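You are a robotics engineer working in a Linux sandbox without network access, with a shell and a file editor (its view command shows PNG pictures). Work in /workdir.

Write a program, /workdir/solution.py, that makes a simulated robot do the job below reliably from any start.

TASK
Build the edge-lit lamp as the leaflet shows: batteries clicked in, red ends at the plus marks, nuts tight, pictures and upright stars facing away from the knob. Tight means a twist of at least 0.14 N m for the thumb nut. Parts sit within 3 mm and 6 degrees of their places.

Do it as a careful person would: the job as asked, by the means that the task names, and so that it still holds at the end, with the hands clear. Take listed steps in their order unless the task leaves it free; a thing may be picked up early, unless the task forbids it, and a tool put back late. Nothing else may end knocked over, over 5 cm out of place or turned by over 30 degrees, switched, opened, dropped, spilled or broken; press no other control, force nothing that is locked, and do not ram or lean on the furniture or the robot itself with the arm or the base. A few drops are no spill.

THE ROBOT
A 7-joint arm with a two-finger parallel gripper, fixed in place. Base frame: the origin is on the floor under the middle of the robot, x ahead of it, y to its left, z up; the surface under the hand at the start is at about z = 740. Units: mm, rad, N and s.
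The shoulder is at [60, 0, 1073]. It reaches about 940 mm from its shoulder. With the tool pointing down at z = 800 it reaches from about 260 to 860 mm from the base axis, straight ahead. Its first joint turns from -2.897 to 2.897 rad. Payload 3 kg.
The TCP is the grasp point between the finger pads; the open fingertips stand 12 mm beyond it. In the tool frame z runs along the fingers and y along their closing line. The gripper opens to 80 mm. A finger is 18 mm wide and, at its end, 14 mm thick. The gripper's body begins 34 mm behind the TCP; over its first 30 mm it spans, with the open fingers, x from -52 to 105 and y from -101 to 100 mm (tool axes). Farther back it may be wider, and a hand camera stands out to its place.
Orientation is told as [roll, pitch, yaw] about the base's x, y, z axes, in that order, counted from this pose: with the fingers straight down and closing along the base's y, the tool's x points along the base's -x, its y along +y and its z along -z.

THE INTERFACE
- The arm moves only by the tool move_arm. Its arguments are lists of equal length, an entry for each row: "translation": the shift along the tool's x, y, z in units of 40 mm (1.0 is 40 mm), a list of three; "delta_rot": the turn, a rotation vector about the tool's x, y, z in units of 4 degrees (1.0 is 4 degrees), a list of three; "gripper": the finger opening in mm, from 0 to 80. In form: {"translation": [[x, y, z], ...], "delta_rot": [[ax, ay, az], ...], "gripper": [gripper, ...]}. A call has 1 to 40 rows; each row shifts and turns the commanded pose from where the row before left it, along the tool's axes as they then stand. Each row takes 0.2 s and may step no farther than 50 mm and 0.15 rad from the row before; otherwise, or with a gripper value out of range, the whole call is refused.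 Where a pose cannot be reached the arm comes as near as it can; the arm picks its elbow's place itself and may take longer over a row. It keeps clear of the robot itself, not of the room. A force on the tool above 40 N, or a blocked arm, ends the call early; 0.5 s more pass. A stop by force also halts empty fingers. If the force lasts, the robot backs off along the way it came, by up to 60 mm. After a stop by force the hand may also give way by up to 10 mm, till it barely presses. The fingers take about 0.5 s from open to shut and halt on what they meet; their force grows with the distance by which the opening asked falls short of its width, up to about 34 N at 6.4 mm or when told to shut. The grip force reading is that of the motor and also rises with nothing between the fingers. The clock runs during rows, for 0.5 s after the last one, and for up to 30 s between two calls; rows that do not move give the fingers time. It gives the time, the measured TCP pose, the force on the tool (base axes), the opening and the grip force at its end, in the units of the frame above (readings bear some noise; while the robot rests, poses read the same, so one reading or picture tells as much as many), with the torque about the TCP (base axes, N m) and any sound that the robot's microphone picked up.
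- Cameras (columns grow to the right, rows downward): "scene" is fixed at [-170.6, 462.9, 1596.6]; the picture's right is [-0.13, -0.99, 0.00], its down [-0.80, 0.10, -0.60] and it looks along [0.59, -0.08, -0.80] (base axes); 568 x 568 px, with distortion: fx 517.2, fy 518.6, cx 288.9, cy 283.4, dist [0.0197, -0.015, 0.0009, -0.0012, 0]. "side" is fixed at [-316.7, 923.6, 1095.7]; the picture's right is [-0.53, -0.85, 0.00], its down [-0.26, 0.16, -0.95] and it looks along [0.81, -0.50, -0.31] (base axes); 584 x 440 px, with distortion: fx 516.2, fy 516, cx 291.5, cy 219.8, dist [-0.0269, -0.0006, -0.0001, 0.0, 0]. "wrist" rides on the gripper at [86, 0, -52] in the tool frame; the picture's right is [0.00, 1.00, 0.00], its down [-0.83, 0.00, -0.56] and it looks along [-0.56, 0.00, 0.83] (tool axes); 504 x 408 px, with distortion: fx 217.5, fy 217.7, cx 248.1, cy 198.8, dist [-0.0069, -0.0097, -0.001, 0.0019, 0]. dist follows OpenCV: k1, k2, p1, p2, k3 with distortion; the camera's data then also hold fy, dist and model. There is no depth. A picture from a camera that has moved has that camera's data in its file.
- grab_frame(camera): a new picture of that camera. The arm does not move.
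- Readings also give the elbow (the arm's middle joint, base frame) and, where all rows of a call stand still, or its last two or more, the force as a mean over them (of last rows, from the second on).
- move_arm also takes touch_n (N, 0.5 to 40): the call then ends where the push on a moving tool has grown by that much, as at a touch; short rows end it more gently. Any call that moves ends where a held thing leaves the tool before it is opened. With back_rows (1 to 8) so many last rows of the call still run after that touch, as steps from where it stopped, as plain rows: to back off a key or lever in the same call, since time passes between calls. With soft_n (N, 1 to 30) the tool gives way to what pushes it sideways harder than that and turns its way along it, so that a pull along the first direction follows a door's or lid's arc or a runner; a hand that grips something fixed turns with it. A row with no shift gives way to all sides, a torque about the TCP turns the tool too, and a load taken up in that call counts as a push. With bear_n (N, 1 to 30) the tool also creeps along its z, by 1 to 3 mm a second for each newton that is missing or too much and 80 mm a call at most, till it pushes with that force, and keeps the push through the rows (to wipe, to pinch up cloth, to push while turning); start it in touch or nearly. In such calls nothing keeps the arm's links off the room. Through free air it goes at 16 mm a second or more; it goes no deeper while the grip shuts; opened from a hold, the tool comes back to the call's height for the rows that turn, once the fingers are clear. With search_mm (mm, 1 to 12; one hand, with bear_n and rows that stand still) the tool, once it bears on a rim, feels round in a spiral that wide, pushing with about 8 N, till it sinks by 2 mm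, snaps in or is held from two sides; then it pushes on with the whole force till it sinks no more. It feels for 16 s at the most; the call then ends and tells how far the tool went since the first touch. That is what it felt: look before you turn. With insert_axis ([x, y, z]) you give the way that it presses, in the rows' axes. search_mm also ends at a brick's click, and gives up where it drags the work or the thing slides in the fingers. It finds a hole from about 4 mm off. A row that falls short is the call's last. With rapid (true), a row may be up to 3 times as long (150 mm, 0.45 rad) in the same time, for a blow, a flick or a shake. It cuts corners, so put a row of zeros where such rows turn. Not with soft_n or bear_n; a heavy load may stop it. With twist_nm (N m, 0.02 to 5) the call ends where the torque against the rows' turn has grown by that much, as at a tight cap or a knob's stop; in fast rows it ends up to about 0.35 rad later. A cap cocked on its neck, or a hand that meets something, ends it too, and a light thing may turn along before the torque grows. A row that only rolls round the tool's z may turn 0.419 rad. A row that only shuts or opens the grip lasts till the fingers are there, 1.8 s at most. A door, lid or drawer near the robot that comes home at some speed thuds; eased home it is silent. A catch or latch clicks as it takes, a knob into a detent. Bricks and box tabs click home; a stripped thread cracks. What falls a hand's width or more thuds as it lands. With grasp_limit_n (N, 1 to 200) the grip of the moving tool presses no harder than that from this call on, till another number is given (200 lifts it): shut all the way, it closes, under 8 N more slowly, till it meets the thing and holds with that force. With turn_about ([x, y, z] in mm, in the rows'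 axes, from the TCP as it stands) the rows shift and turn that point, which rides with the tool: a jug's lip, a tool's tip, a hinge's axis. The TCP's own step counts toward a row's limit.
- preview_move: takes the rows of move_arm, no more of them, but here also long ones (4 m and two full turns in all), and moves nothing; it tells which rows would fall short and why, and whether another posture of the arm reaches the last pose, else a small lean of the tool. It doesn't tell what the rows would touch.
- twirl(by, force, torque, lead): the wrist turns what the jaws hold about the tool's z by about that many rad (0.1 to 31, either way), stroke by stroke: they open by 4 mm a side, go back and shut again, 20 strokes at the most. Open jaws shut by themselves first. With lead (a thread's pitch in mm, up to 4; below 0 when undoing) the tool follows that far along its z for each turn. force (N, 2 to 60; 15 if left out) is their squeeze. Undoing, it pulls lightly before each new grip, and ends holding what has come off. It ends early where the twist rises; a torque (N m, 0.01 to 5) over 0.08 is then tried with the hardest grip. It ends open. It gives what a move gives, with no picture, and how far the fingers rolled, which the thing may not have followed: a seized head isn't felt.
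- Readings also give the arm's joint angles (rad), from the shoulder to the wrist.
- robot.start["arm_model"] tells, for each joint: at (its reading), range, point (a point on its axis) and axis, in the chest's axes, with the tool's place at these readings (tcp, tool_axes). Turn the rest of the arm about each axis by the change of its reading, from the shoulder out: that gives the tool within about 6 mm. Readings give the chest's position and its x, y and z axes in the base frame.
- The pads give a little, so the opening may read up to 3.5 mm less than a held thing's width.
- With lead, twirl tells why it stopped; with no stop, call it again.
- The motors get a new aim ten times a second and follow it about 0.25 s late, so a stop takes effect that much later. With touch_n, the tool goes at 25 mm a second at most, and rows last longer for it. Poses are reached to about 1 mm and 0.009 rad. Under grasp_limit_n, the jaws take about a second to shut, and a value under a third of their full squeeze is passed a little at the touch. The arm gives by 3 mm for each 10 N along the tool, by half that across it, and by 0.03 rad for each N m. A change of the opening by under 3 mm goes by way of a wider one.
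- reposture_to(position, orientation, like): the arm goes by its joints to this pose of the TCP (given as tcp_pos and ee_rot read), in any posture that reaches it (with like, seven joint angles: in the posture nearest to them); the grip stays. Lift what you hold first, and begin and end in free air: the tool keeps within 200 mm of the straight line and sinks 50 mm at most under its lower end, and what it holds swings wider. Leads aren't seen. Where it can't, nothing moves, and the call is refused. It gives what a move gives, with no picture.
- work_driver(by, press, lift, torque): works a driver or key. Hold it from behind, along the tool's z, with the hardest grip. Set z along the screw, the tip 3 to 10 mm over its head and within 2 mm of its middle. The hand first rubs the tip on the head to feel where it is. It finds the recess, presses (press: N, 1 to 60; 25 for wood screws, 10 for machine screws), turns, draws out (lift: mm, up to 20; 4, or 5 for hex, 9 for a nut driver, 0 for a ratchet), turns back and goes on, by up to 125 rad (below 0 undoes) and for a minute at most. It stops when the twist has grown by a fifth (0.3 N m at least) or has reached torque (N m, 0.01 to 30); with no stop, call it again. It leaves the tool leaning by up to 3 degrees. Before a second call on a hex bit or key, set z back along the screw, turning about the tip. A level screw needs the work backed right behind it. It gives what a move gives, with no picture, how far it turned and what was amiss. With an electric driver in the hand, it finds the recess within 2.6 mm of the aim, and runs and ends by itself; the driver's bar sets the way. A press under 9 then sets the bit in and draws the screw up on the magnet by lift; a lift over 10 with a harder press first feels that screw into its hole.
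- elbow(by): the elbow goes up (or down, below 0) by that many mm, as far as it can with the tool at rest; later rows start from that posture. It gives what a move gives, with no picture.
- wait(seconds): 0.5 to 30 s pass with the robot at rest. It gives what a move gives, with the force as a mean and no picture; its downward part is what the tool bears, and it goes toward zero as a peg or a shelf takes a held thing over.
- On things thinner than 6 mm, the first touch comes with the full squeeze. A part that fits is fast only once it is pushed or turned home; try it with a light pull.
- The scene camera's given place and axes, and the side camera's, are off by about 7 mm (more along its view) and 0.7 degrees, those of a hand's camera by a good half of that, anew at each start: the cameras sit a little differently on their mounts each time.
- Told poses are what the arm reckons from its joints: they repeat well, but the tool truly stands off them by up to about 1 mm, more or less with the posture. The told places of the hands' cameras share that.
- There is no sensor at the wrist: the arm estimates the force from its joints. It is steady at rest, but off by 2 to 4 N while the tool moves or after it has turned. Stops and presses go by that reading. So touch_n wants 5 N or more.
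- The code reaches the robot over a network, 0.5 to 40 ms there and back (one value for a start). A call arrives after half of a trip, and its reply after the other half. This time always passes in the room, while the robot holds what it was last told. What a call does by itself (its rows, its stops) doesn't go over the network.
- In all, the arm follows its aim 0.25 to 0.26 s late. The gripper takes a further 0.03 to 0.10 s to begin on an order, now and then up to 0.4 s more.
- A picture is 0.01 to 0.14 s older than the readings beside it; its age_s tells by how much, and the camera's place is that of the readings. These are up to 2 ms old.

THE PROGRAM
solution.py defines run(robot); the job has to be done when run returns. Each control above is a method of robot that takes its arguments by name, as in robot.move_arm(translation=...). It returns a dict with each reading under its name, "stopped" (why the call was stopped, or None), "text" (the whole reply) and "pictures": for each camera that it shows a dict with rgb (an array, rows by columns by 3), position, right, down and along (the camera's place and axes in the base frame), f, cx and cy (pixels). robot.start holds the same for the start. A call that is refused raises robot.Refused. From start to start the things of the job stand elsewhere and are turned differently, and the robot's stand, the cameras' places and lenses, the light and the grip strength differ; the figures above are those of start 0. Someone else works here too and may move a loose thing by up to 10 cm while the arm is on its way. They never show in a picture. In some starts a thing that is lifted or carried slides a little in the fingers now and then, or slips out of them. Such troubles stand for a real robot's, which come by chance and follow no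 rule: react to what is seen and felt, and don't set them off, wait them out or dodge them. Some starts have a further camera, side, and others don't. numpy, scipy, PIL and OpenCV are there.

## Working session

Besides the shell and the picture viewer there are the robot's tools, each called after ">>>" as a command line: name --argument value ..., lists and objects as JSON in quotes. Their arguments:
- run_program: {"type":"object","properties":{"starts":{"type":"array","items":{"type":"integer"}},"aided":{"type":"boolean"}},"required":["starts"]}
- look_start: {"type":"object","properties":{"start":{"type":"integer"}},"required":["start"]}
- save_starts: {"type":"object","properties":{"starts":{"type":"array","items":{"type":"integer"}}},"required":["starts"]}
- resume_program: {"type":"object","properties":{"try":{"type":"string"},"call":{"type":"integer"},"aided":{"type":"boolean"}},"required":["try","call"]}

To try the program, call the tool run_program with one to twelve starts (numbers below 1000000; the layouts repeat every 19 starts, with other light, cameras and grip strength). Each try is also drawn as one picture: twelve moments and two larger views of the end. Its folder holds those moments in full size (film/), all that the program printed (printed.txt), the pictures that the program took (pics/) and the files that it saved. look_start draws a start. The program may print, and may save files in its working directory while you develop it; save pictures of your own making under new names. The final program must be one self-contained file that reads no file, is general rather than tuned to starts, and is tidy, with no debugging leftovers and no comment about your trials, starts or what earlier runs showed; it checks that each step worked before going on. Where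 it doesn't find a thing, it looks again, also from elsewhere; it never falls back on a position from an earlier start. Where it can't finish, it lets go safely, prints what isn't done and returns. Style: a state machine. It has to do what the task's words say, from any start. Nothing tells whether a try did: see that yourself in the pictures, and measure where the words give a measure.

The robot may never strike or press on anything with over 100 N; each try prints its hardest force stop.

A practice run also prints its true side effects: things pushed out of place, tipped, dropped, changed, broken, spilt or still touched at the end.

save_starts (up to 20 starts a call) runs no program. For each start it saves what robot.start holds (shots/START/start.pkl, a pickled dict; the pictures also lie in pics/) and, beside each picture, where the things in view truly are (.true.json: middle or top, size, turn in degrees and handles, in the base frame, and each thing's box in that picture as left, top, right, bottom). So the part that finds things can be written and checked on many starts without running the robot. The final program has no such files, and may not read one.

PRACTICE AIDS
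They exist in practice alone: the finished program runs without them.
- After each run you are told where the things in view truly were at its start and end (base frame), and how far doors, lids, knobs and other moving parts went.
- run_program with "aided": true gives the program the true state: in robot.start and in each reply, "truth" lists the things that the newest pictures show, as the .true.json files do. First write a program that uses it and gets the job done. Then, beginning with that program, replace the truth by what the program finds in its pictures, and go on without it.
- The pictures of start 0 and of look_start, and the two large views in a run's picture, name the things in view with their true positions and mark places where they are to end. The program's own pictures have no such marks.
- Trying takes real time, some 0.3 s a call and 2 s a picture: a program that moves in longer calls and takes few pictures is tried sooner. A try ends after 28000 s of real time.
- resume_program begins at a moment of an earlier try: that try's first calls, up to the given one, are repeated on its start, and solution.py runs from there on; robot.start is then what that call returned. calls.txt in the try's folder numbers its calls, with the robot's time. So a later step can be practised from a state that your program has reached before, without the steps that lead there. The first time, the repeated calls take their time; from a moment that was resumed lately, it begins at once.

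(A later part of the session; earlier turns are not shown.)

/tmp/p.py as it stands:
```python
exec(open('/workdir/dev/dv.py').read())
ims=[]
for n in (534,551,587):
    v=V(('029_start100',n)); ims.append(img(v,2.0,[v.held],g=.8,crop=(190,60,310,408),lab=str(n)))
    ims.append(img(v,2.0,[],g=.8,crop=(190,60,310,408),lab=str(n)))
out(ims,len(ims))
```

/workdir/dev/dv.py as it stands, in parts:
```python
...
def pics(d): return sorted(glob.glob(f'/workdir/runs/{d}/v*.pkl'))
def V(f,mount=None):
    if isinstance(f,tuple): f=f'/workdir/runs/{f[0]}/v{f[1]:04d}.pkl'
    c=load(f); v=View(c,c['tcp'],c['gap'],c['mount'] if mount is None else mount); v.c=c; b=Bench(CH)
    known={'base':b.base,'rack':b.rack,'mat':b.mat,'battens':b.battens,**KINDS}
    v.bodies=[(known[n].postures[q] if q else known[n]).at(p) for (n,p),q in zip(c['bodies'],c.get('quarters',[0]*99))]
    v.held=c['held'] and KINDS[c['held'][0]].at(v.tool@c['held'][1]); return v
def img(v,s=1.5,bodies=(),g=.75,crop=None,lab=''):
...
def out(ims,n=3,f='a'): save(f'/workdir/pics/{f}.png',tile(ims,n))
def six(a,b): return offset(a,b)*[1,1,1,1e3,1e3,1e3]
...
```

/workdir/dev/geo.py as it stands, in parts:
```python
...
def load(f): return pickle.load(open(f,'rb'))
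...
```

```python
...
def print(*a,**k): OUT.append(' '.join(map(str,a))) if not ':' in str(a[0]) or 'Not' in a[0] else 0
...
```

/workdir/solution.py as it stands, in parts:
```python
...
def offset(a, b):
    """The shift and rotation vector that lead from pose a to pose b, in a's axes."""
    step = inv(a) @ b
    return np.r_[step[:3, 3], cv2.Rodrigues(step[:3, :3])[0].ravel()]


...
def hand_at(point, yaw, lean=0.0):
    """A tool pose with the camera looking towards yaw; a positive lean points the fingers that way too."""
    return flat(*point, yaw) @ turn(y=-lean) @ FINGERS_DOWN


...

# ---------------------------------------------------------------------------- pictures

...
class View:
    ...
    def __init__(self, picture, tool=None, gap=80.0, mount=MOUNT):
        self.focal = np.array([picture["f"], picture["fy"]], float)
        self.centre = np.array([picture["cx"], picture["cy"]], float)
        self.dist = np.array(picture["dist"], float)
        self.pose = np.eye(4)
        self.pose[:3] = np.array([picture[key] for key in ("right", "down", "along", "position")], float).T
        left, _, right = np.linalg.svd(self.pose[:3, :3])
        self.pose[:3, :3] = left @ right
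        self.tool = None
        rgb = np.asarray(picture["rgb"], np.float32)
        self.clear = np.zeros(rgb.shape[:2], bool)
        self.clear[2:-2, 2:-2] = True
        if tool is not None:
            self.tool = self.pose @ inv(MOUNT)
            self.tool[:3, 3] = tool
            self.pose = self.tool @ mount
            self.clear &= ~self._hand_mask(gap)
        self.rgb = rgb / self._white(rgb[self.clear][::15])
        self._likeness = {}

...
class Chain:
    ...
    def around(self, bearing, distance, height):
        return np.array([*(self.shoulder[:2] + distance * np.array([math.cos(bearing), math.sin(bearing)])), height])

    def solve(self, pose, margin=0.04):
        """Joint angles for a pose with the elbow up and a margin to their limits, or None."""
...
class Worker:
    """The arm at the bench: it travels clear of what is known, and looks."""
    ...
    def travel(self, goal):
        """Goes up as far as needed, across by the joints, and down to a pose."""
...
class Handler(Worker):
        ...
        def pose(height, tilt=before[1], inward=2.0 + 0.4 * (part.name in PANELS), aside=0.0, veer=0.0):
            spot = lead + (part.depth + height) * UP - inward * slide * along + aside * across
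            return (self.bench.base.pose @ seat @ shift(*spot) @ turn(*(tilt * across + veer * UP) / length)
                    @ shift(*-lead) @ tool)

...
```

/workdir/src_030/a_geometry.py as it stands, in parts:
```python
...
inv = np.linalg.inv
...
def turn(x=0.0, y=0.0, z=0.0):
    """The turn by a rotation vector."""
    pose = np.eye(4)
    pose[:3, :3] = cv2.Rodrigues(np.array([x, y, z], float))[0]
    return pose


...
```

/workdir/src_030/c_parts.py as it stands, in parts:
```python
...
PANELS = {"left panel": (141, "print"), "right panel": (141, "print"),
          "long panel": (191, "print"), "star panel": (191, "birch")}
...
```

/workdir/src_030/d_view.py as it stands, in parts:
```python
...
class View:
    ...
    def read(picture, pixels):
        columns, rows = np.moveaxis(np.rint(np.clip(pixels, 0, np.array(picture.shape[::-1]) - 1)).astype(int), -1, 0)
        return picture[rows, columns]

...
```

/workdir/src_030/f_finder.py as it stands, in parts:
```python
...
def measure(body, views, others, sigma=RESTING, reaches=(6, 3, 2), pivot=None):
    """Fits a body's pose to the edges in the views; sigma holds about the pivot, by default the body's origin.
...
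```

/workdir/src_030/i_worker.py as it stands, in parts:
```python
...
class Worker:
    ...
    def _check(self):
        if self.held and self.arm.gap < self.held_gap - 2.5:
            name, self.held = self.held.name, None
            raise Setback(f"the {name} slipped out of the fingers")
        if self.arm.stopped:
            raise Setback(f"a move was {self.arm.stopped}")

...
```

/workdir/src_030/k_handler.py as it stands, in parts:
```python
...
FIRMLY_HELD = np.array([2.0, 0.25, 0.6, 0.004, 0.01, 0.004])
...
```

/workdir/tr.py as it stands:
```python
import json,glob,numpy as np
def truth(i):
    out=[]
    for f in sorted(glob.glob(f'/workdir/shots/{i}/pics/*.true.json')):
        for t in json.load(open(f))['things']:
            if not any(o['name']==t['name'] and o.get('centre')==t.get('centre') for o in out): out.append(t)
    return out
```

View /workdir/pics/a.png

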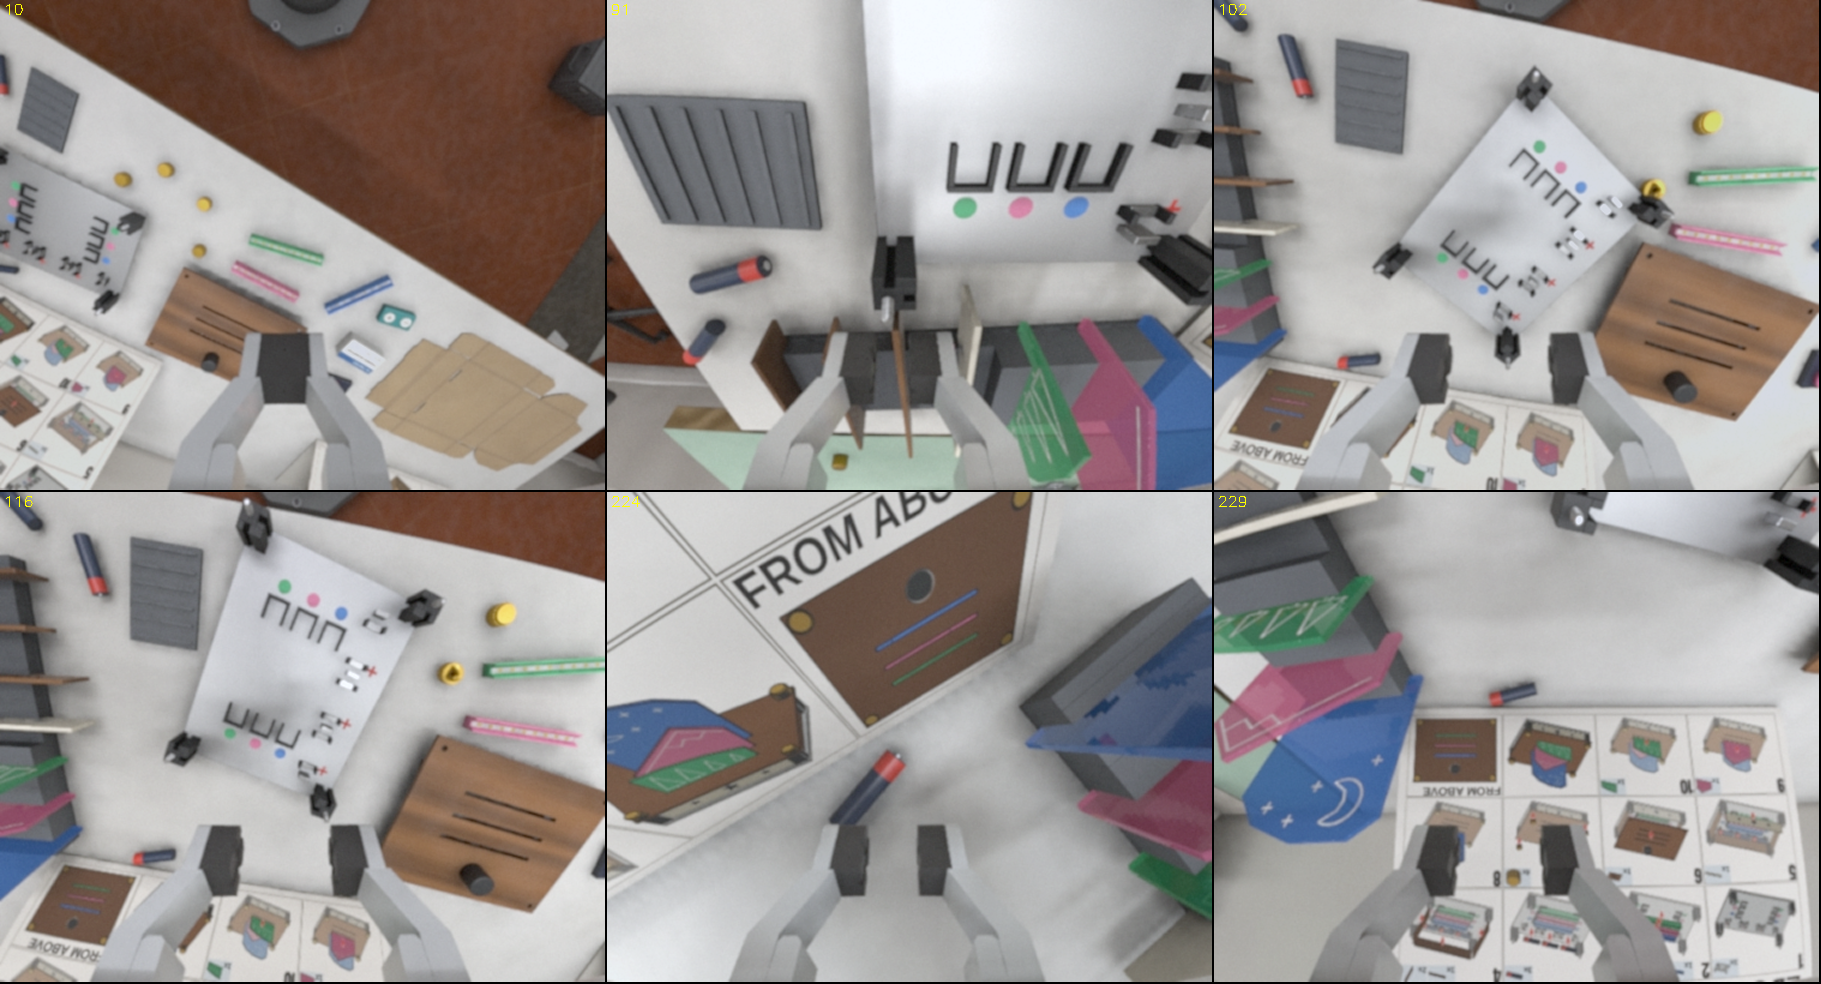

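```bash
cd /workdir; for d in runs/0{1[6-9],2,3}*_start*; do if grep -q "slipped out" $d/printed.txt 2>/dev/null; then echo "$(basename $d): $(grep 'slipped out' $d/printed.txt | sed 's/ slipped out of the fingers//; s/: the//' | tr '\n' ';') => $(tail -1 $d/printed.txt | cut -c1-50)"; fi; done; ls -d runs/0{1[6-9],2,3}*_start* | wc -l; for d in runs/0{1[6-9],2,3}*_start*; do if ! grep -q "lamp is built" $d/printed.txt 2>/dev/null; then echo "$(basename $d): $(grep -v '^Not done' $d/printed.txt | uniq | tail -2 | tr '\n' ';' | cut -c1-130)"; fi; done
```

```text
016_start40: PARK green bar;PICK green bar; => Not done: green bar, battery, battery, battery, lo
016_start41: PICK battery; => Not done: blue bar, green bar, battery, battery, b
016_start42: PICK nut; => Not done: blue pane, pink pane, green pane
016_start43: PICK pink bar;PICK green bar; => Not done: green bar, battery, battery, battery, lo
019_start40: PARK green bar; => dev time cap
020_start57: FIT pink bar;PARK pink bar;PICK battery; => Not done: blue pane, pink pane, green pane
020_start58: PICK nut; => Not done: green bar, battery, battery, battery, lo
020_start70: FIT nut; => Not done: blue pane, pink pane, green pane
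021_start63: PICK blue bar;PICK nut; => Not done: nut, blue pane, pink pane, green pane
021_start65: FIT nut; => Not done: nut, nut, blue pane, pink pane, green pa
025_start72: FIT nut; => The lamp is built.
025_start80: PICK blue bar;PARK blue bar;PICK green bar; => Not done: green bar, battery, battery, battery, lo
025_start81: PICK green bar;PICK green bar; => The lamp is built.
027_start102: PICK star panel; => The lamp is built.
027_start92: FIT nut; => The lamp is built.
029_start105: PARK nut; => Not done: nut, blue pane, pink pane, green pane
030_start107: FIT right panel; => Not done: right panel, star panel, deck, nut, nut,
030_start109: PARK nut; => Not done: battery, long panel, left panel, right p
030_start120: PICK pink pane; => GIVE_UP: it found no way there; nothing moved
92
016_start39: PRESS: the blue pane is not in its place;SURVEY: no blue pane was found;
016_start40: PICK: the green bar slipped out of the fingers;PICK: the green bar is not where it was;
016_start41: PICK: the blue bar is not where it was;PRESS: the blue bar does not sit in its place;
016_start42: PRESS: the blue pane is not in its place;SURVEY: no blue pane was found;
016_start43: PULL_RACK: the mat is in the rack's way;PICK: the green bar is not where it was;
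016_start44: PRESS: the blue pane is not in its place;SURVEY: no blue pane was found;
016_start46: FIT: the lamp is not where it was;
016_start47: FIT: the long panel did not go in;
016_start48: PRESS: the blue pane is not in its place;SURVEY: no blue pane was found;
016_start50: SURVEY: the base plate was not felt;SURVEY: the base was not seen from above;
016_start51: SURVEY: the base plate was not felt;SURVEY: the base was not seen from above;
017_start40:             ~~~~~~~~~~~~~~~~~~~~~~~~~~^^^^^^^;KeyError: 'aim';
018_start40: PICK: the green bar is not where it was;dev time cap;
019_start40: PICK: the battery is not where it was;dev time cap;
020_start45: PLACE_BASE: the pink bar is in the way and can't be reached;
020_start49: PRESS: the green bar does not sit in its place;
020_start57: FIT: the blue pane did not go in;PICK: the blue pane was not gripped;
020_start58: PICK: the nut slipped out of the fingers;PRESS: the green bar does not sit in its place;
020_start69: SURVEY: the base was not seen from above;
020_start70: FIT: the blue pane did not go in;PICK: the blue pane is not where it was;
021_start61: PICK: the fingers met something on the way down to the pink pane;PICK: the pink pane was not gripped;
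021_start63: TIGHTEN: the nut did not get tight;REGRIP_NUT: the nut was not gripped;
021_start65: FIT: the nut slipped out of the fingers;FIT: the nut did not go in;
021_start67: TIGHTEN: the nut did not get tight;PULL_RACK: the nut can't be reached;
022_start65: PICK: the nut is not where it was;dev time cap;
023_start65: no state;
025_start74: 
025_start75: 
025_start80: PICK: the green bar slipped out of the fingers;PICK: the green bar is not where it was;
025_start83: PICK: the fingers met something on the way down to the battery;SURVEY: no battery was found;
026_start7: 
027_start91: PICK: the pink bar is not where it was;FIT: the star panel did not go in;
027_start93: FIT: the star panel did not go in;
028_start91: PRESS: the right panel is not in its place;dev time cap;
029_start100: FIT: the left panel did not go in;FIT: the blue pane did not go in;
029_start105: PARK: the nut slipped out of the fingers;SURVEY: no nut was found;
029_start121: FIT: the star panel did not go in;LEVEL: nothing was felt under the star panel;
030_start107: PRESS: the right panel is not in its place;SURVEY: no right panel was found;
030_start109: PICK: the battery is not where it was;PULL_RACK: the battery can't be reached;
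030_start120: SURVEY: it found no way there; nothing moved;GIVE_UP: it found no way there; nothing moved;grep: runs/026_start7/printed.txt: No such file or directory
```

```bash
cd /workdir; f=runs/030_start114/log.txt; a=$(grep -n "STEP 7" $f | head -1 | cut -d: -f1); b=$(grep -n "STEP 10" $f | head -1 | cut -d: -f1); sed -n "$a,${b}p" $f | grep "^STEP\|^ seen\|held\|slid\|entered\|short\|level\|SETBACK\|SEATED\|PROUD" | cut -c1-110 | sed 's/  */ /g'; grep -H "40 N\|above 40\|force on the tool went\|blocked" runs/030_*/log.txt | cut -c1-220
```

```text
STEP 7 left panel cost 0.0 grip [ 0. 0. 27.] [ 0. 0. -1.] -1.0 skew [0. 0. 0.]
 seen rack [1.1 0.3 0.2 0.7 0.4 0.3] 0.91
 seen base [-0.3 -1.1 0.3 0.1 -0.5 -0.9] 0.9
 held [-0.4 0.3 0.5 0.9 -5.3 10.7] 0.97
 entered [ 0.1 0. -1.2 -2. -3.3 0.7]
 short 3.0
 short 2.9
SETBACK the left panel did not go in
 seen base [ 0.3 0.5 0. 0.1 -0.4 5.9] 0.96
 level 3.0
 seen base [-0.3 -1.4 0.2 -0.1 -0.6 -1.5] 0.9
 held [-0.9 0.2 -0.2 1.1 7.9 11. ] 0.97
 entered [ 0.5 0.3 -0. -2. -5.1 -0.5]
 short -0.2
 seen base [ 0.3 1. 0. 0.1 -0.4 3.7] 0.94
 SEATED left panel [ 0.2 0.1 -0.1 -3.4 3.1 0.5] 0.96
STEP 8 right panel cost 0.1 grip [ 0. 0. 27.] [ 0. 0. -1.] -1.0 skew [0. 0. 0.]
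 seen rack [-0.5 -0.2 -0. -0.2 1.1 -0.2] 0.9
 seen base [-0.3 0.9 0.1 0.1 -0. -0.7] 0.84
 held [-0.8 0.2 -0.1 2.6 2.3 11.4] 0.98
 entered [-0. 0.6 -0.9 -0.4 -2.6 0.9]
 short 0.1
 seen base [ 0.3 -1.5 -0.1 -0.1 -0.3 -2.8] 0.88
 SEATED right panel [-0.2 -0.1 -0.7 1. 4.2 0.3] 0.99
STEP 9 star panel cost 1.7 grip [76. 0. 29.] [-0.3 0. -0.96] 1.0 skew [0. 0. 0.]
 seen rack [-1. 0.3 0.1 0.1 0.4 -2. ] 0.86
 seen base [ 0.6 0.7 0. -0. -0. -1.8] 0.66
 held [ 0.7 0.6 0.4 -2.5 12.4 -6.2] 0.52
 entered [ 0.8 0. 0.5 1.2 -0.6 -0.8]
 short 8.7
 short 7.9
SETBACK the star panel did not go in
 seen base [-0.5 -0.8 -0. -0.1 -0.3 1.3] 0.89
 level 1.4
 seen base [ 0.5 0.6 0.1 0. 0.1 -1.7] 0.64
 held [-1.3 0.1 -0.2 -0.6 -8. 5.2] 0.25
 entered [-0.8 -1.3 -9. 5.3 3. 1.5]
 short 32.4
 short 32.3
SETBACK the star panel did not go in
 seen base [-0.8 -2. -0.1 -0.1 -0.3 -9.9] 0.91
 level -0.1
 seen base [ 0.7 0.6 -0. -0.2 -0.1 -1.9] 0.69
 held [ 0.7 0.5 0.3 -2.8 9.5 -5.5] 0.48
 entered [-2.9 -0.6 -5.7 -2.6 5.5 -5.1]
 short 27.9
 short 27.2
SETBACK the star panel did not go in
 seen base [ -2.3 -1.9 -0.1 -0.1 -0.2 -13. ] 0.93
 level -5.3
 seen base [ 0.7 0.5 -0.1 -0.2 0. -2.5] 0.61
 held [-0.8 0.2 -0.2 -0.5 -3.8 6.8] 0.3
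 entered [-0.9 0.4 1.6 0.6 -1.8 3.8]
 short 0.5
 seen base [-1.7 -0.5 0. -0.1 -0.3 -4.5] 0.91
 SEATED star panel [ 0.3 -0.4 -0.6 3.9 2.3 0.7] 0.72
STEP 10 deck cost 0.4 grip [ 0. 52. 21.] [ 0. 0.2 -0.98] 0.0 skew [0. 0. 0.]
runs/030_start106/log.txt:  100 t177.3 move 2 {'grasp_limit_n': 200.0} [447.9, 462.2, 776.6] [-0.199, 0.005, 2.508] F[-1.1, 0.0, 1.6] T[0.04, -0.05, 0.06] g25.5/0.1 stopped in row 1: the force on the tool passed its limi
runs/030_start106/log.txt:   RAW {'stopped': None, 't': 205.9, 'contact_force': [-0.5, -2.0, 11.3], 'wrist_torque': [-0.03, 0.19, -0.09], 'finger_gap': 13.3, 'grasp_force': 20.3, "joints allow a turn about the tool's z o
runs/030_start106/log.txt:   RAW {'stopped': None, 't': 233.7, 'contact_force': [-4.7, -5.7, 10.7], 'wrist_torque': [0.15, -0.33, 0.19], 'finger_gap': 12.9, 'grasp_force': 20.8, "joints allow a turn about the tool's z of
runs/030_start106/log.txt:   RAW {'stopped': None, 't': 294.7, 'contact_force': [-3.8, 0.1, 10.0], 'wrist_torque': [0.08, 0.09, -0.11], 'finger_gap': 13.3, 'grasp_force': 20.9, "joints allow a turn about the tool's z of"
runs/030_start106/log.txt:   RAW {'stopped': None, 't': 604.7, 'contact_force': [1.4, -3.2, 0.2], 'mean force': [1.57, -3.14, 0.35], 'wrist_torque': [0.71, 0.2, 0.55], 'finger_gap': 32.0, 'grasp_force': 0.1, 'stops so fa
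runs/030_start106/log.txt:   RAW {'stopped': None, 't': 646.0, 'contact_force': [2.4, -2.7, -0.2], 'mean force': [2.4, -3.32, -0.56], 'wrist_torque': [0.49, 0.42, 0.27], 'finger_gap': 32.0, 'grasp_force': 0.1, 'stops so 
runs/030_start106/log.txt:   RAW {'stopped': None, 't': 687.3, 'contact_force': [1.0, -1.1, -0.8], 'mean force': [0.41, -0.32, -0.5], 'wrist_torque': [0.06, 0.13, -0.05], 'finger_gap': 32.0, 'grasp_force': 0.1, 'stops so
runs/030_start106/log.txt:   RAW {'stopped': 'the twist at the wrist rose to the torque asked for', 't': 724.4, 'contact_force': [0.7, -1.3, -2.2], 'mean force': [0.61, -1.1, -2.16], 'wrist_torque': [-0.02, 0.15, 0.06], 
runs/030_start106/log.txt:   RAW {'stopped': None, 't': 803.2, 'contact_force': [1.3, -5.1, 3.5], 'mean force': [0.81, -5.11, 3.62], 'wrist_torque': [0.84, 0.3, 0.79], 'finger_gap': 32.0, 'grasp_force': 0.1, 'stops so fa
runs/030_start106/log.txt:   RAW {'stopped': None, 't': 843.9, 'contact_force': [0.3, -3.3, 1.6], 'mean force': [0.6, -3.5, 1.86], 'wrist_torque': [0.48, 0.24, 0.54], 'finger_gap': 32.0, 'grasp_force': 0.1, 'stops so far
runs/030_start106/log.txt:   RAW {'stopped': None, 't': 885.0, 'contact_force': [1.3, -3.0, -0.1], 'mean force': [1.18, -3.01, 0.54], 'wrist_torque': [0.29, 0.3, 0.15], 'finger_gap': 32.0, 'grasp_force': 0.2, 'stops so f
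runs/030_start106/log.txt:   RAW {'stopped': 'the twist at the wrist rose to the torque asked for', 't': 921.1, 'contact_force': [1.9, -2.3, 1.2], 'mean force': [2.27, -2.18, 1.41], 'wrist_torque': [0.32, 0.26, 0.4], 'fi
runs/030_start106/log.txt:   RAW {'stopped': None, 't': 990.7, 'contact_force': [-1.1, 1.6, -0.8], 'mean force': [-0.96, 1.8, -0.6], 'wrist_torque': [-0.26, -0.13, -0.14], 'finger_gap': 32.0, 'grasp_force': 0.0, 'stops s
runs/030_start106/log.txt:   RAW {'stopped': None, 't': 1040.4, 'contact_force': [-0.9, -1.1, 2.4], 'mean force': [-0.64, -1.08, 2.32], 'wrist_torque': [0.24, -0.07, 0.44], 'finger_gap': 32.0, 'grasp_force': 0.1, 'stops 
runs/030_start106/log.txt:   RAW {'stopped': None, 't': 1081.8, 'contact_force': [0.6, 0.8, 0.4], 'mean force': [-0.23, 0.27, 0.13], 'wrist_torque': [-0.16, -0.1, 0.11], 'finger_gap': 32.0, 'grasp_force': 0.1, 'stops so 
runs/030_start106/log.txt:   RAW {'stopped': 'the twist at the wrist rose to the torque asked for', 't': 1132.4, 'contact_force': [0.5, 1.0, 0.2], 'mean force': [-0.26, 0.9, 0.41], 'wrist_torque': [-0.11, 0.03, 0.28], 'f
runs/030_start106/log.txt:   RAW {'stopped': None, 't': 1202.4, 'contact_force': [-0.3, 2.7, -0.8], 'mean force': [-0.58, 2.79, -0.58], 'wrist_torque': [-0.28, -0.09, -0.24], 'finger_gap': 32.0, 'grasp_force': 0.0, 'stop
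runs/030_start106/log.txt:   RAW {'stopped': None, 't': 1243.5, 'contact_force': [-1.2, 3.8, -3.7], 'mean force': [-1.21, 4.0, -3.17], 'wrist_torque': [-0.57, -0.21, -0.67], 'finger_gap': 32.0, 'grasp_force': 0.1, 'stops
runs/030_start106/log.txt:   RAW {'stopped': None, 't': 1284.2, 'contact_force': [-2.1, 4.6, -4.6], 'mean force': [-2.32, 5.01, -4.03], 'wrist_torque': [-0.83, -0.26, -1.04], 'finger_gap': 32.0, 'grasp_force': 0.1, 'stop
runs/030_start106/log.txt:   RAW {'stopped': None, 't': 1337.4, 'contact_force': [-0.6, 5.3, -3.3], 'mean force': [-0.88, 5.49, -3.48], 'wrist_torque': [-0.96, -0.28, -1.05], 'finger_gap': 32.0, 'grasp_force': 0.1, 'stop
runs/030_start106/log.txt:   RAW {'stopped': 'the twist at the wrist rose to the torque asked for', 't': 1360.3, 'contact_force': [1.1, 1.7, -1.0], 'mean force': [0.99, 1.53, -0.99], 'wrist_torque': [-0.17, 0.06, -0.12],
runs/030_start107/log.txt:  111 t195.3 move 3 {'touch_n': 8.0} [272.7, 409.1, 752.6] [0.004, 0.0, -2.244] F[0.9, 0.2, 1.2] T[-0.08, 0.18, -0.09] g27.5/0.1 stopped in row 3: the force on the tool passed its limit at 40 N 
runs/030_start107/log.txt:   RAW {'stopped': None, 't': 210.2, 'contact_force': [-3.2, -2.7, 7.9], 'wrist_torque': [-0.15, 0.03, 0.05], 'finger_gap': 12.5, 'grasp_force': 34.3, "joints allow a turn about the tool's z of"
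runs/030_start107/log.txt:   RAW {'stopped': None, 't': 239.8, 'contact_force': [-2.6, -3.7, 9.1], 'wrist_torque': [0.1, 0.16, 0.11], 'finger_gap': 12.8, 'grasp_force': 33.5, "joints allow a turn about the tool's z of": 
runs/030_start107/log.txt:   RAW {'stopped': None, 't': 268.8, 'contact_force': [-5.1, -2.0, 8.4], 'wrist_torque': [-0.04, -0.25, 0.01], 'finger_gap': 12.8, 'grasp_force': 33.6, "joints allow a turn about the tool's z of
runs/030_start113/log.txt:  216 t349.2 move 2 {'grasp_limit_n': 200.0} [161.2, 733.1, 753.0] [0.003, 0.0, 0.009] F[0.6, -1.5, -1.3] T[0.11, 0.2, -0.08] g19.6/0.0 stopped in row 1: the force on the tool passed its limit a
runs/030_start113/log.txt:   RAW {'stopped': None, 't': 361.3, 'contact_force': [-2.3, -1.9, 8.4], 'wrist_torque': [-0.23, -0.23, -0.13], 'finger_gap': 12.8, 'grasp_force': 30.9, "joints allow a turn about the tool's z o
runs/030_start113/log.txt:   RAW {'stopped': None, 't': 391.1, 'contact_force': [-3.1, -0.4, 7.4], 'wrist_torque': [-0.05, 0.13, -0.07], 'finger_gap': 12.4, 'grasp_force': 31.6, "joints allow a turn about the tool's z of
runs/030_start113/log.txt:   RAW {'stopped': None, 't': 447.9, 'contact_force': [-3.9, 0.2, 5.7], 'wrist_torque': [0.08, -0.12, -0.01], 'finger_gap': 12.8, 'grasp_force': 30.8, "joints allow a turn about the tool's z of"
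runs/030_start113/log.txt:   RAW {'stopped': None, 't': 794.6, 'contact_force': [-0.1, -0.9, 0.6], 'mean force': [-0.22, -0.73, 0.83], 'wrist_torque': [-0.23, 0.18, -0.37], 'finger_gap': 32.0, 'grasp_force': 0.1, 'stops 
runs/030_start113/log.txt:   RAW {'stopped': None, 't': 835.6, 'contact_force': [-1.3, 1.2, -0.2], 'mean force': [-1.26, 1.19, -0.41], 'wrist_torque': [-0.23, 0.07, -0.3], 'finger_gap': 32.0, 'grasp_force': 0.0, 'stops s
runs/030_start113/log.txt:   RAW {'stopped': None, 't': 875.0, 'contact_force': [-0.1, 1.4, 0.9], 'mean force': [-0.12, 1.38, 0.53], 'wrist_torque': [-0.29, 0.04, -0.1], 'finger_gap': 32.0, 'grasp_force': 0.1, 'stops so 
runs/030_start113/log.txt:   RAW {'stopped': 'the twist at the wrist rose to the torque asked for', 't': 921.0, 'contact_force': [1.5, -2.2, 0.6], 'mean force': [1.47, -2.44, 0.95], 'wrist_torque': [0.48, 0.29, -0.42], '
runs/030_start113/log.txt:   RAW {'stopped': None, 't': 998.4, 'contact_force': [0.0, -1.4, 1.0], 'mean force': [0.0, -1.82, 0.82], 'wrist_torque': [0.16, 0.03, -0.4], 'finger_gap': 32.0, 'grasp_force': 0.0, 'stops so fa
runs/030_start113/log.txt:   RAW {'stopped': None, 't': 1038.7, 'contact_force': [-0.9, -2.8, 2.2], 'mean force': [-1.11, -2.9, 2.03], 'wrist_torque': [0.19, -0.18, 0.02], 'finger_gap': 32.0, 'grasp_force': 0.0, 'stops s
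runs/030_start113/log.txt:   RAW {'stopped': None, 't': 1080.3, 'contact_force': [-1.3, -0.1, -1.5], 'mean force': [-1.24, -0.49, -1.35], 'wrist_torque': [0.02, -0.19, -0.01], 'finger_gap': 32.0, 'grasp_force': 0.0, 'sto
runs/030_start113/log.txt:   RAW {'stopped': 'the twist at the wrist rose to the torque asked for', 't': 1116.2, 'contact_force': [0.5, -3.8, 1.4], 'mean force': [0.37, -3.89, 1.34], 'wrist_torque': [0.42, 0.06, -0.23], 
runs/030_start113/log.txt:   RAW {'stopped': None, 't': 1195.4, 'contact_force': [0.6, -2.0, 0.2], 'mean force': [0.41, -2.08, 0.18], 'wrist_torque': [0.41, 0.25, -0.34], 'finger_gap': 32.0, 'grasp_force': 0.0, 'stops so
runs/030_start113/log.txt:   RAW {'stopped': None, 't': 1236.4, 'contact_force': [1.0, 0.8, -0.6], 'mean force': [0.62, 0.65, -0.2], 'wrist_torque': [0.07, 0.19, -0.3], 'finger_gap': 32.0, 'grasp_force': 0.0, 'stops so f
runs/030_start113/log.txt:   RAW {'stopped': None, 't': 1276.7, 'contact_force': [0.0, 1.2, 0.3], 'mean force': [-0.52, 1.22, 0.32], 'wrist_torque': [0.07, 0.05, -0.04], 'finger_gap': 32.0, 'grasp_force': 0.0, 'stops so 
runs/030_start113/log.txt:   RAW {'stopped': 'the twist at the wrist rose to the torque asked for', 't': 1313.4, 'contact_force': [0.0, 2.1, 0.3], 'mean force': [-0.07, 1.92, 0.23], 'wrist_torque': [0.03, -0.03, -0.15], 
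runs/030_start113/log.txt:   RAW {'stopped': None, 't': 1390.2, 'contact_force': [0.4, -3.0, 1.9], 'mean force': [0.26, -3.23, 1.78], 'wrist_torque': [0.28, 0.23, -0.38], 'finger_gap': 32.0, 'grasp_force': 0.1, 'stops so
runs/030_start113/log.txt:   RAW {'stopped': None, 't': 1431.0, 'contact_force': [1.1, -2.7, 0.8], 'mean force': [0.92, -2.94, 0.96], 'wrist_torque': [0.32, 0.27, -0.24], 'finger_gap': 32.0, 'grasp_force': 0.0, 'stops so
runs/030_start113/log.txt:   RAW {'stopped': None, 't': 1470.9, 'contact_force': [0.6, -0.5, 0.8], 'mean force': [0.55, -0.88, 0.71], 'wrist_torque': [-0.09, 0.2, -0.06], 'finger_gap': 32.0, 'grasp_force': 0.0, 'stops so
runs/030_start113/log.txt:   RAW {'stopped': 'the twist at the wrist rose to the torque asked for', 't': 1507.8, 'contact_force': [0.1, -0.6, -0.1], 'mean force': [0.08, -0.58, -0.23], 'wrist_torque': [0.03, 0.03, -0.35]
runs/030_start120/log.txt:  112 t202.1 move 2 {'grasp_limit_n': 200.0} [-15.1, 583.4, 752.4] [0.0, 0.003, 1.464] F[0.4, -0.2, 0.3] T[0.15, 0.14, -0.09] g16.8/0.1 stopped in row 1: the force on the tool passed its limit a
runs/030_start120/log.txt:   RAW {'stopped': None, 't': 214.7, 'contact_force': [1.0, -1.1, 5.8], 'wrist_torque': [-0.15, 0.28, -0.05], 'finger_gap': 13.0, 'grasp_force': 23.8, "joints allow a turn about the tool's z of"
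runs/030_start120/log.txt:   RAW {'stopped': None, 't': 249.2, 'contact_force': [-1.9, -4.9, 7.8], 'wrist_torque': [0.0, 0.04, 0.11], 'finger_gap': 12.8, 'grasp_force': 24.2, "joints allow a turn about the tool's z of": 
runs/030_start120/log.txt:   RAW {'stopped': None, 't': 280.4, 'contact_force': [-3.1, -0.5, 5.6], 'wrist_torque': [-0.29, 0.16, 0.03], 'finger_gap': 13.0, 'grasp_force': 24.1, "joints allow a turn about the tool's z of"
runs/030_start120/log.txt:   RAW {'stopped': None, 't': 582.9, 'contact_force': [-1.8, 2.0, 0.9], 'mean force': [-1.44, 1.88, 0.89], 'wrist_torque': [-0.17, -0.53, -0.05], 'finger_gap': 31.8, 'grasp_force': 0.1, 'stops s
runs/030_start120/log.txt:   RAW {'stopped': None, 't': 624.0, 'contact_force': [-1.8, 1.2, -1.1], 'mean force': [-2.0, 1.45, -1.09], 'wrist_torque': [-0.04, -0.72, -0.06], 'finger_gap': 32.0, 'grasp_force': 0.0, 'stops 
runs/030_start120/log.txt:   RAW {'stopped': None, 't': 664.5, 'contact_force': [-1.5, 1.4, -0.4], 'mean force': [-1.77, 1.61, -0.21], 'wrist_torque': [-0.21, -0.37, 0.01], 'finger_gap': 31.8, 'grasp_force': 0.0, 'stops 
runs/030_start120/log.txt:   RAW {'stopped': 'the twist at the wrist rose to the torque asked for', 't': 701.1, 'contact_force': [-0.3, 2.7, -1.3], 'mean force': [-0.4, 2.43, -1.11], 'wrist_torque': [-0.35, -0.16, -0.12]
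runs/030_start120/log.txt:   RAW {'stopped': None, 't': 771.6, 'contact_force': [-0.1, -1.7, -0.7], 'mean force': [-0.07, -1.81, -0.71], 'wrist_torque': [0.34, 0.24, 0.03], 'finger_gap': 32.2, 'grasp_force': 0.0, 'stops 
runs/030_start120/log.txt:   RAW {'stopped': None, 't': 821.4, 'contact_force': [-1.2, 0.6, 1.6], 'mean force': [-1.44, 0.6, 1.63], 'wrist_torque': [-0.03, -0.38, -0.29], 'finger_gap': 32.0, 'grasp_force': 0.1, 'stops so
runs/030_start120/log.txt:   RAW {'stopped': None, 't': 862.4, 'contact_force': [-1.5, -0.3, 0.9], 'mean force': [-1.62, -0.55, 0.96], 'wrist_torque': [0.06, -0.29, -0.15], 'finger_gap': 31.8, 'grasp_force': 0.1, 'stops 
runs/030_start120/log.txt:   RAW {'stopped': 'the twist at the wrist rose to the torque asked for', 't': 900.3, 'contact_force': [0.4, -1.0, 1.6], 'mean force': [0.43, -0.95, 1.53], 'wrist_torque': [0.3, -0.1, -0.22], 'f
runs/030_start120/log.txt:   RAW {'stopped': None, 't': 970.9, 'contact_force': [1.2, 0.9, -1.2], 'mean force': [0.98, 1.28, -0.9], 'wrist_torque': [-0.33, 0.55, -0.08], 'finger_gap': 31.8, 'grasp_force': 0.0, 'stops so 
runs/030_start120/log.txt:   RAW {'stopped': None, 't': 1020.0, 'contact_force': [-1.7, 2.4, 1.0], 'mean force': [-1.69, 2.2, 1.1], 'wrist_torque': [-0.37, -0.43, 0.18], 'finger_gap': 32.0, 'grasp_force': 0.1, 'stops so 
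runs/030_start120/log.txt:   RAW {'stopped': None, 't': 1060.6, 'contact_force': [-1.3, 0.9, -0.1], 'mean force': [-1.21, 1.06, -0.22], 'wrist_torque': [-0.43, -0.01, 0.11], 'finger_gap': 32.0, 'grasp_force': 0.0, 'stops
runs/030_start120/log.txt:   RAW {'stopped': 'the twist at the wrist rose to the torque asked for', 't': 1099.1, 'contact_force': [0.0, 1.2, -1.0], 'mean force': [0.09, 1.24, -1.21], 'wrist_torque': [-0.29, 0.05, 0.07], 
runs/030_start120/log.txt:   RAW {'stopped': None, 't': 1210.2, 'contact_force': [2.1, -1.1, -1.0], 'mean force': [1.84, -1.14, -1.36], 'wrist_torque': [0.06, 0.5, -0.28], 'finger_gap': 31.8, 'grasp_force': 0.1, 'stops s
runs/030_start120/log.txt:   RAW {'stopped': None, 't': 1259.4, 'contact_force': [0.3, -0.5, -0.5], 'mean force': [0.36, -0.67, -0.47], 'wrist_torque': [-0.07, -0.04, -0.1], 'finger_gap': 32.0, 'grasp_force': 0.0, 'stops
runs/030_start120/log.txt:   RAW {'stopped': None, 't': 1301.4, 'contact_force': [1.9, 0.2, -0.4], 'mean force': [1.69, -0.06, -0.62], 'wrist_torque': [-0.14, 0.41, -0.13], 'finger_gap': 31.8, 'grasp_force': 0.0, 'stops 
runs/030_start120/log.txt:   RAW {'stopped': 'the twist at the wrist rose to the torque asked for', 't': 1338.5, 'contact_force': [0.3, -0.5, -0.1], 'mean force': [0.4, -0.38, -0.11], 'wrist_torque': [0.1, 0.14, -0.15], 
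```

```bash
cd /workdir; cat > /tmp/b.py <<'E'
import glob,re
import numpy as np
for d in sorted(glob.glob('/workdir/runs/030_*')+glob.glob('/workdir/runs/027_*')):
    cur=None; o=[]; first=False
    for l in open(d+'/log.txt'):
        if l.startswith('STEP'):
            cur=l.split(' cost')[0].split(None,2)[2].strip(); first=True; lean=re.findall(r'\[([^\]]*)\]',l); z=float(lean[1].split()[0])*np.sign(float(l.split('] ')[2].split()[0]))
        if l.startswith(' held') and 'panel' in cur and first:
            v=[float(x) for x in l.replace('[',' ').replace(']',' ').split()[1:]]; first=False
            o.append(f"{cur[:4]}{z:+.1f} y{v[1]:+.1f} r{v[3]:+3.0f} p{v[4]:+3.0f} w{v[5]:+3.0f} {v[6]:.2f}")
    print(d[-3:],' | '.join(o[:4]))
E
python /tmp/b.py
```

```text
102 long-0.4 y-0.1 r +0 p +2 w -1 1.00 | left-0.0 y+0.1 r +1 p +6 w -5 0.99 | righ-0.0 y+0.1 r +2 p +2 w -4 0.95 | star-0.3 y-0.1 r +0 p -6 w +2 0.23
t85 long-0.4 y+0.1 r +2 p +0 w +0 0.89 | left-0.0 y+0.3 r -2 p +5 w -3 0.98 | righ-0.0 y+0.3 r +1 p +1 w -4 0.88 | star-0.3 y+0.1 r +0 p +5 w -2 0.25
t86 long-0.3 y+0.3 r +1 p -8 w +9 0.75 | left-0.0 y+0.2 r +3 p +4 w+10 0.97 | righ-0.0 y+0.2 r +2 p -5 w+10 0.96 | star+0.4 y+0.3 r-11 p +4 w +6 0.93
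t87 long-0.4 y+0.2 r +1 p +1 w +2 0.93 | left-0.0 y+0.2 r -0 p +7 w -0 0.95 | righ-0.0 y+0.2 r +1 p +8 w +0 0.96 | star-0.3 y+0.1 r +0 p -2 w +1 0.40
t88 long-0.4 y+0.1 r +1 p +0 w +0 0.97 | left-0.0 y+0.2 r -1 p -4 w -2 0.98 | righ-0.0 y+0.2 r +1 p +5 w -0 0.99 | star-0.3 y+0.1 r -2 p -7 w -1 0.98
t90 long-0.4 y+0.5 r +1 p +0 w +5 0.97 | left-0.0 y+0.4 r +2 p +0 w +5 0.95 | righ-0.0 y+0.3 r +5 p -1 w +7 0.96 | star-0.3 y+0.6 r -1 p -1 w -3 0.81
t91 long-0.4 y+0.5 r -4 p -1 w -2 0.98 | long-0.0 y+0.4 r +2 p +3 w +2 0.52 | left-0.0 y+0.1 r +0 p -1 w +7 0.97 | righ-0.0 y+0.1 r +0 p +3 w +7 0.77
t92 long-0.4 y-0.0 r +1 p +0 w +3 0.87 | left-0.0 y+0.3 r +4 p-10 w +0 0.92 | righ-0.0 y+0.0 r -2 p +3 w +2 0.97 | star-0.3 y-0.0 r -0 p-10 w -0 0.58
t93 long-0.3 y+0.1 r +1 p +2 w +9 0.85 | left-0.0 y+0.1 r -0 p -2 w +9 0.98 | righ-0.0 y+0.1 r +1 p -8 w +8 0.90 | star+0.4 y+0.0 r -6 p -0 w +9 0.91
t94 long-0.4 y-0.1 r +1 p +0 w -0 0.99 | left-0.0 y+0.0 r +1 p -2 w -4 0.90 | righ-0.0 y-0.0 r +0 p +0 w -3 0.96 | star-0.3 y-0.0 r +0 p +0 w +0 0.33
t95 long-0.4 y+0.2 r +2 p -0 w +1 0.95 | left-0.0 y+0.3 r +2 p +4 w -2 0.97 | righ-0.1 y+0.1 r +3 p +6 w -1 0.71 | star-0.3 y+0.1 r +1 p -5 w +4 0.68
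t96 long-0.3 y+0.1 r -0 p -3 w+11 0.98 | left-0.0 y+0.1 r -0 p +4 w +9 0.93 | righ-0.0 y+0.1 r +1 p +1 w +9 0.99 | star+0.4 y+0.0 r -2 p -2 w +5 0.88
104 long-0.4 y+0.1 r +1 p +0 w +3 0.99 | left-0.0 y+0.3 r +1 p +6 w -1 0.99 | righ-0.0 y+0.3 r +3 p +8 w -2 0.94 | star-0.3 y+0.1 r +0 p -0 w +1 0.40
106 long-0.4 y+0.3 r -3 p +0 w -3 0.99 | left-0.0 y+0.2 r -0 p -4 w +2 0.98 | righ-0.0 y+0.2 r +1 p +2 w +2 0.97 | star-0.3 y+0.2 r +1 p-10 w -2 0.46
107 long-0.4 y+0.1 r +1 p +0 w +2 0.97 | left-0.0 y+0.2 r +1 p +3 w +2 0.99 | righ-0.0 y+0.3 r -2 p +0 w +4 0.34 | righ-0.0 y+0.2 r +2 p +2 w +2 0.61
109 
111 long-0.4 y+0.2 r -1 p -1 w -0 0.95 | left-0.0 y+0.2 r -1 p +4 w +0 0.99 | righ-0.0 y+0.2 r -1 p +7 w -0 0.99 | star-0.3 y+0.0 r -1 p -9 w +0 0.92
113 long-0.4 y+0.0 r +2 p +0 w -0 0.88 | left-0.0 y+0.1 r +0 p +1 w -4 0.95 | righ-0.0 y+0.1 r +2 p +5 w -4 0.95 | star-0.3 y+0.1 r -0 p +0 w +0 0.14
114 long-0.4 y+0.4 r -0 p +0 w +5 1.00 | left-0.0 y+0.3 r +1 p -5 w+11 0.97 | righ-0.0 y+0.2 r +3 p +2 w+11 0.98 | star-0.3 y+0.6 r -2 p+12 w -6 0.52
116 long-0.3 y+0.0 r -1 p -1 w -1 0.42 | left-0.0 y+0.1 r +1 p +7 w -4 0.95 | righ-0.0 y+0.1 r +2 p +1 w -4 0.76 | star-0.3 y+0.1 r -1 p +8 w -1 0.71
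117 long-0.3 y+0.6 r -1 p-10 w -2 0.48 | left-0.0 y+0.2 r -1 p +9 w+12 0.99 | righ-0.0 y+0.2 r +2 p +3 w+12 0.89 | star-0.3 y+0.3 r +1 p -8 w +1 0.67
118 long-0.4 y+0.1 r +2 p +1 w +0 1.00 | left-0.0 y+0.0 r +3 p -4 w +1 0.88 | righ-0.0 y+0.0 r +1 p -0 w +0 0.90 | star-0.3 y-0.1 r +2 p +8 w +6 0.71
119 long-0.4 y+0.2 r +1 p +1 w +1 1.00 | left-0.0 y+0.1 r -0 p +3 w +1 0.97 | righ-0.0 y+0.2 r +1 p +7 w +0 0.97 | star-0.3 y+0.1 r -0 p -4 w +2 0.79
120 long-0.3 y+0.2 r +3 p +2 w -4 1.00 | left-0.0 y+0.3 r -3 p -1 w -5 0.80 | righ-0.0 y+0.3 r -2 p -2 w -5 0.93 | star+0.4 y+0.2 r -2 p +4 w -6 0.93
```

```bash
cd /workdir; cat > /tmp/a.py <<'E'
exec(open('/workdir/dev/dv.py').read())
ims=[]
for d in sorted(glob.glob('/workdir/runs/030_*')+glob.glob('/workdir/runs/027_*')):
    d=os.path.basename(d); F={}
    for f in pics(d):
        c=load(f)
        if c['held'] and c['held'][0] in PANELS and c['held'][0] not in F: F[c['held'][0]]=f
    if 'star panel' not in F: continue
    def m(v,sig=FIRMLY_HELD,r=(6,3,2)):
        p,s,_=measure(v.held,[v],v.bodies,sig,r,v.tool); return six(v.tool,p@inv(v.c['held'][1])),s
    v=V(F['left panel']); o,s=m(v); mount=turn(z=-o[5]/1e3)@v.c['mount']
    v=V(F['right panel'],mount); o2,s2=m(v)
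    v0=V(F['star panel']); o0,s0=m(v0)
    v=V(F['star panel'],mount); o3,s3=m(v); o4,s4=m(v,r=(3,2))
    fm=lambda o,s:f"x{o[0]:+.1f} y{o[1]:+.1f} r{o[3]:+3.0f} p{o[4]:+3.0f} w{o[5]:+3.0f} {s:.2f}"
    print(d[-3:],f'left {o[5]:+3.0f} right {o2[5]:+3.0f} | old',fm(o0,s0),'| new',fm(o3,s3),'| near',fm(o4,s4))
    if d[-3:] in('114','117','113'): ims.append(img(v,2,[v.held],crop=(130,0,370,380)))
out(ims,3)
E
python /tmp/a.py
```

```text
102 left  -5 right  +1 | old x-0.5 y-0.1 r +0 p -5 w +2 0.23 | new x+0.3 y-0.0 r -0 p -1 w +2 0.36 | near x+1.0 y+0.1 r +0 p +0 w +1 0.39
t85 left  -3 right  -1 | old x+0.4 y+0.1 r +0 p +5 w -2 0.25 | new x+0.1 y+0.1 r +0 p +6 w +0 0.26 | near x+0.1 y+0.1 r +0 p +6 w +1 0.26
t86 left  +9 right  +1 | old x+0.6 y+0.2 r -3 p +4 w +9 0.91 | new x+0.6 y+0.2 r -0 p +5 w +1 0.92 | near x+0.6 y+0.2 r -0 p +5 w +1 0.93
t87 left  -0 right  +0 | old x-0.5 y+0.1 r +0 p -2 w +1 0.40 | new x-0.6 y+0.1 r +1 p -2 w +2 0.40 | near x-0.1 y+0.1 r +1 p -1 w +2 0.40
t88 left  -2 right  +1 | old x-0.2 y+0.1 r -2 p -7 w -1 0.98 | new x-0.2 y+0.1 r -1 p -8 w +1 0.98 | near x-0.2 y+0.1 r -1 p -8 w +1 0.98
t90 left  +5 right  +2 | old x-0.8 y+0.6 r -1 p -0 w -3 0.81 | new x-0.8 y-0.1 r -0 p -6 w+12 0.78 | near x-0.2 y+0.1 r -0 p +2 w +2 0.10
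t91 left  +7 right  +1 | old x+0.3 y+0.2 r -2 p +7 w -0 0.45 | new x-0.2 y+0.2 r -1 p +1 w -5 0.33 | near x-0.7 y+0.3 r -1 p +1 w -5 0.33
t92 left  +0 right  +1 | old x-0.1 y-0.0 r -1 p-10 w -0 0.58 | new x-0.1 y-0.0 r -1 p -8 w -0 0.58 | near x-0.1 y-0.0 r -1 p-10 w -1 0.59
t93 left  +9 right  -0 | old x+0.2 y+0.0 r -6 p -0 w +9 0.91 | new x+0.3 y+0.0 r -4 p +3 w +1 0.92 | near x+0.3 y+0.0 r -4 p +3 w +1 0.93
t94 left  -4 right  +0 | old x+0.4 y-0.0 r +0 p +0 w +0 0.33 | new x-0.1 y-0.0 r +1 p -4 w +3 0.38 | near x-0.1 y-0.0 r +1 p -3 w +3 0.37
t95 left  -2 right  +1 | old x-0.3 y+0.1 r +1 p -5 w +4 0.68 | new x-0.3 y+0.1 r +1 p -4 w +5 0.73 | near x-0.2 y+0.2 r +0 p -2 w +2 0.72
t96 left  +9 right  +1 | old x-0.2 y+0.0 r -2 p -2 w +5 0.88 | new x-0.5 y+0.0 r +1 p -5 w -2 0.90 | near x-0.5 y+0.0 r +1 p -4 w -2 0.91
104 left  -0 right  -1 | old x+0.3 y+0.1 r +0 p -0 w +1 0.40 | new x+0.3 y+0.1 r +0 p -0 w +1 0.40 | near x+0.3 y+0.1 r +0 p -0 w +1 0.41
106 left  +2 right  +1 | old x-1.0 y+0.2 r +1 p-11 w -2 0.47 | new x-0.9 y+0.2 r +1 p-12 w -3 0.45 | near x-1.3 y+0.2 r +1 p-12 w -3 0.43
111 left  +0 right  -0 | old x-1.2 y+0.0 r -1 p -9 w +0 0.92 | new x-1.1 y+0.0 r -1 p -9 w +0 0.91 | near x-1.1 y+0.0 r -1 p -9 w +0 0.91
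113 left  -4 right  -0 | old x+0.2 y+0.1 r +0 p +0 w +0 0.14 | new x+0.1 y+0.2 r -1 p -0 w -3 0.15 | near x+0.3 y+0.2 r -2 p +0 w -1 0.33
114 left +11 right  +1 | old x+0.7 y+0.6 r -2 p+13 w -6 0.51 | new x-0.9 y+0.2 r +0 p -8 w +1 0.28 | near x-0.9 y+0.2 r +0 p -8 w +1 0.28
116 left  -4 right  +0 | old x+0.6 y+0.1 r -1 p +8 w -1 0.72 | new x+0.7 y+0.1 r -1 p+10 w +2 0.75 | near x+0.1 y+0.2 r +0 p -3 w +0 0.59
117 left +12 right  +1 | old x-0.3 y+0.3 r +1 p -9 w +1 0.68 | new x-0.4 y+0.2 r -1 p-12 w -5 0.64 | near x-0.3 y+0.2 r -1 p-11 w -3 0.46
118 left  +1 right  -0 | old x-0.0 y-0.1 r +2 p +8 w +6 0.71 | new x-0.0 y-0.1 r +2 p +8 w +5 0.70 | near x-0.0 y-0.1 r +3 p +8 w +5 0.71
119 left  +1 right  -0 | old x-1.0 y+0.1 r -0 p -4 w +2 0.79 | new x-1.1 y+0.1 r -0 p -4 w +1 0.78 | near x-0.5 y+0.1 r -0 p -4 w +1 0.78
120 left  -5 right  -0 | old x+0.2 y+0.2 r -2 p +4 w -6 0.93 | new x+0.1 y+0.2 r -3 p +2 w -2 0.93 | near x+0.1 y+0.2 r -3 p +2 w -2 0.93
```

```bash
cd /workdir; cat src/[a-i]_*.py > /tmp/p.py; cat >> /tmp/p.py <<'E'

def note(*a, **k): pass
def run(robot):
    w = Worker(robot); a = w.arm; ch = w.chain
    print(ch.limits.round(2).tolist(), ch.shoulder.round(), robot.start['pictures']['scene']['position'])
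    w.travel(hand_at(ch.around(2.0, 600, 1060), 2.0, -0.22))
    for bearing, distance, z, lean in ((2.19, 470, 1060, -0.22), (2.19, 520, 1060, -0.22), (2.0, 470, 1060, -0.22), (1.5, 470, 1060, -0.22), (2.19, 470, 1060, 0), (2.19, 470, 900, 0), (2.19, 400, 800, 0), (2.4, 600, 1060, -0.22)):
        goal = hand_at(ch.around(bearing, distance, z), bearing, lean); o = offset(a.aim, goal)
        r = robot.preview_move(translation=[(o[:3] / 40).tolist()], delta_rot=[(np.degrees(o[3:]) / 4).tolist()], gripper=[0])
        print(bearing, distance, z, lean, ch.solve(goal).round(2), r['text'][:300].replace('\n', ' | '))
    for bearing, distance in ((2.19, 470), (2.0, 470), (1.5, 470), (1.1, 470)):
        try:
            w.travel(hand_at(ch.around(bearing, distance, 1060), bearing, -0.22)); print('ok', bearing, a.joints, a.pose[:3, 3])
        except robot.Refused as e:
            print('refused', bearing, e, a.joints, a.pose[:3, 3])
E
cp /tmp/p.py solution.py
```

```text
(no output)
```

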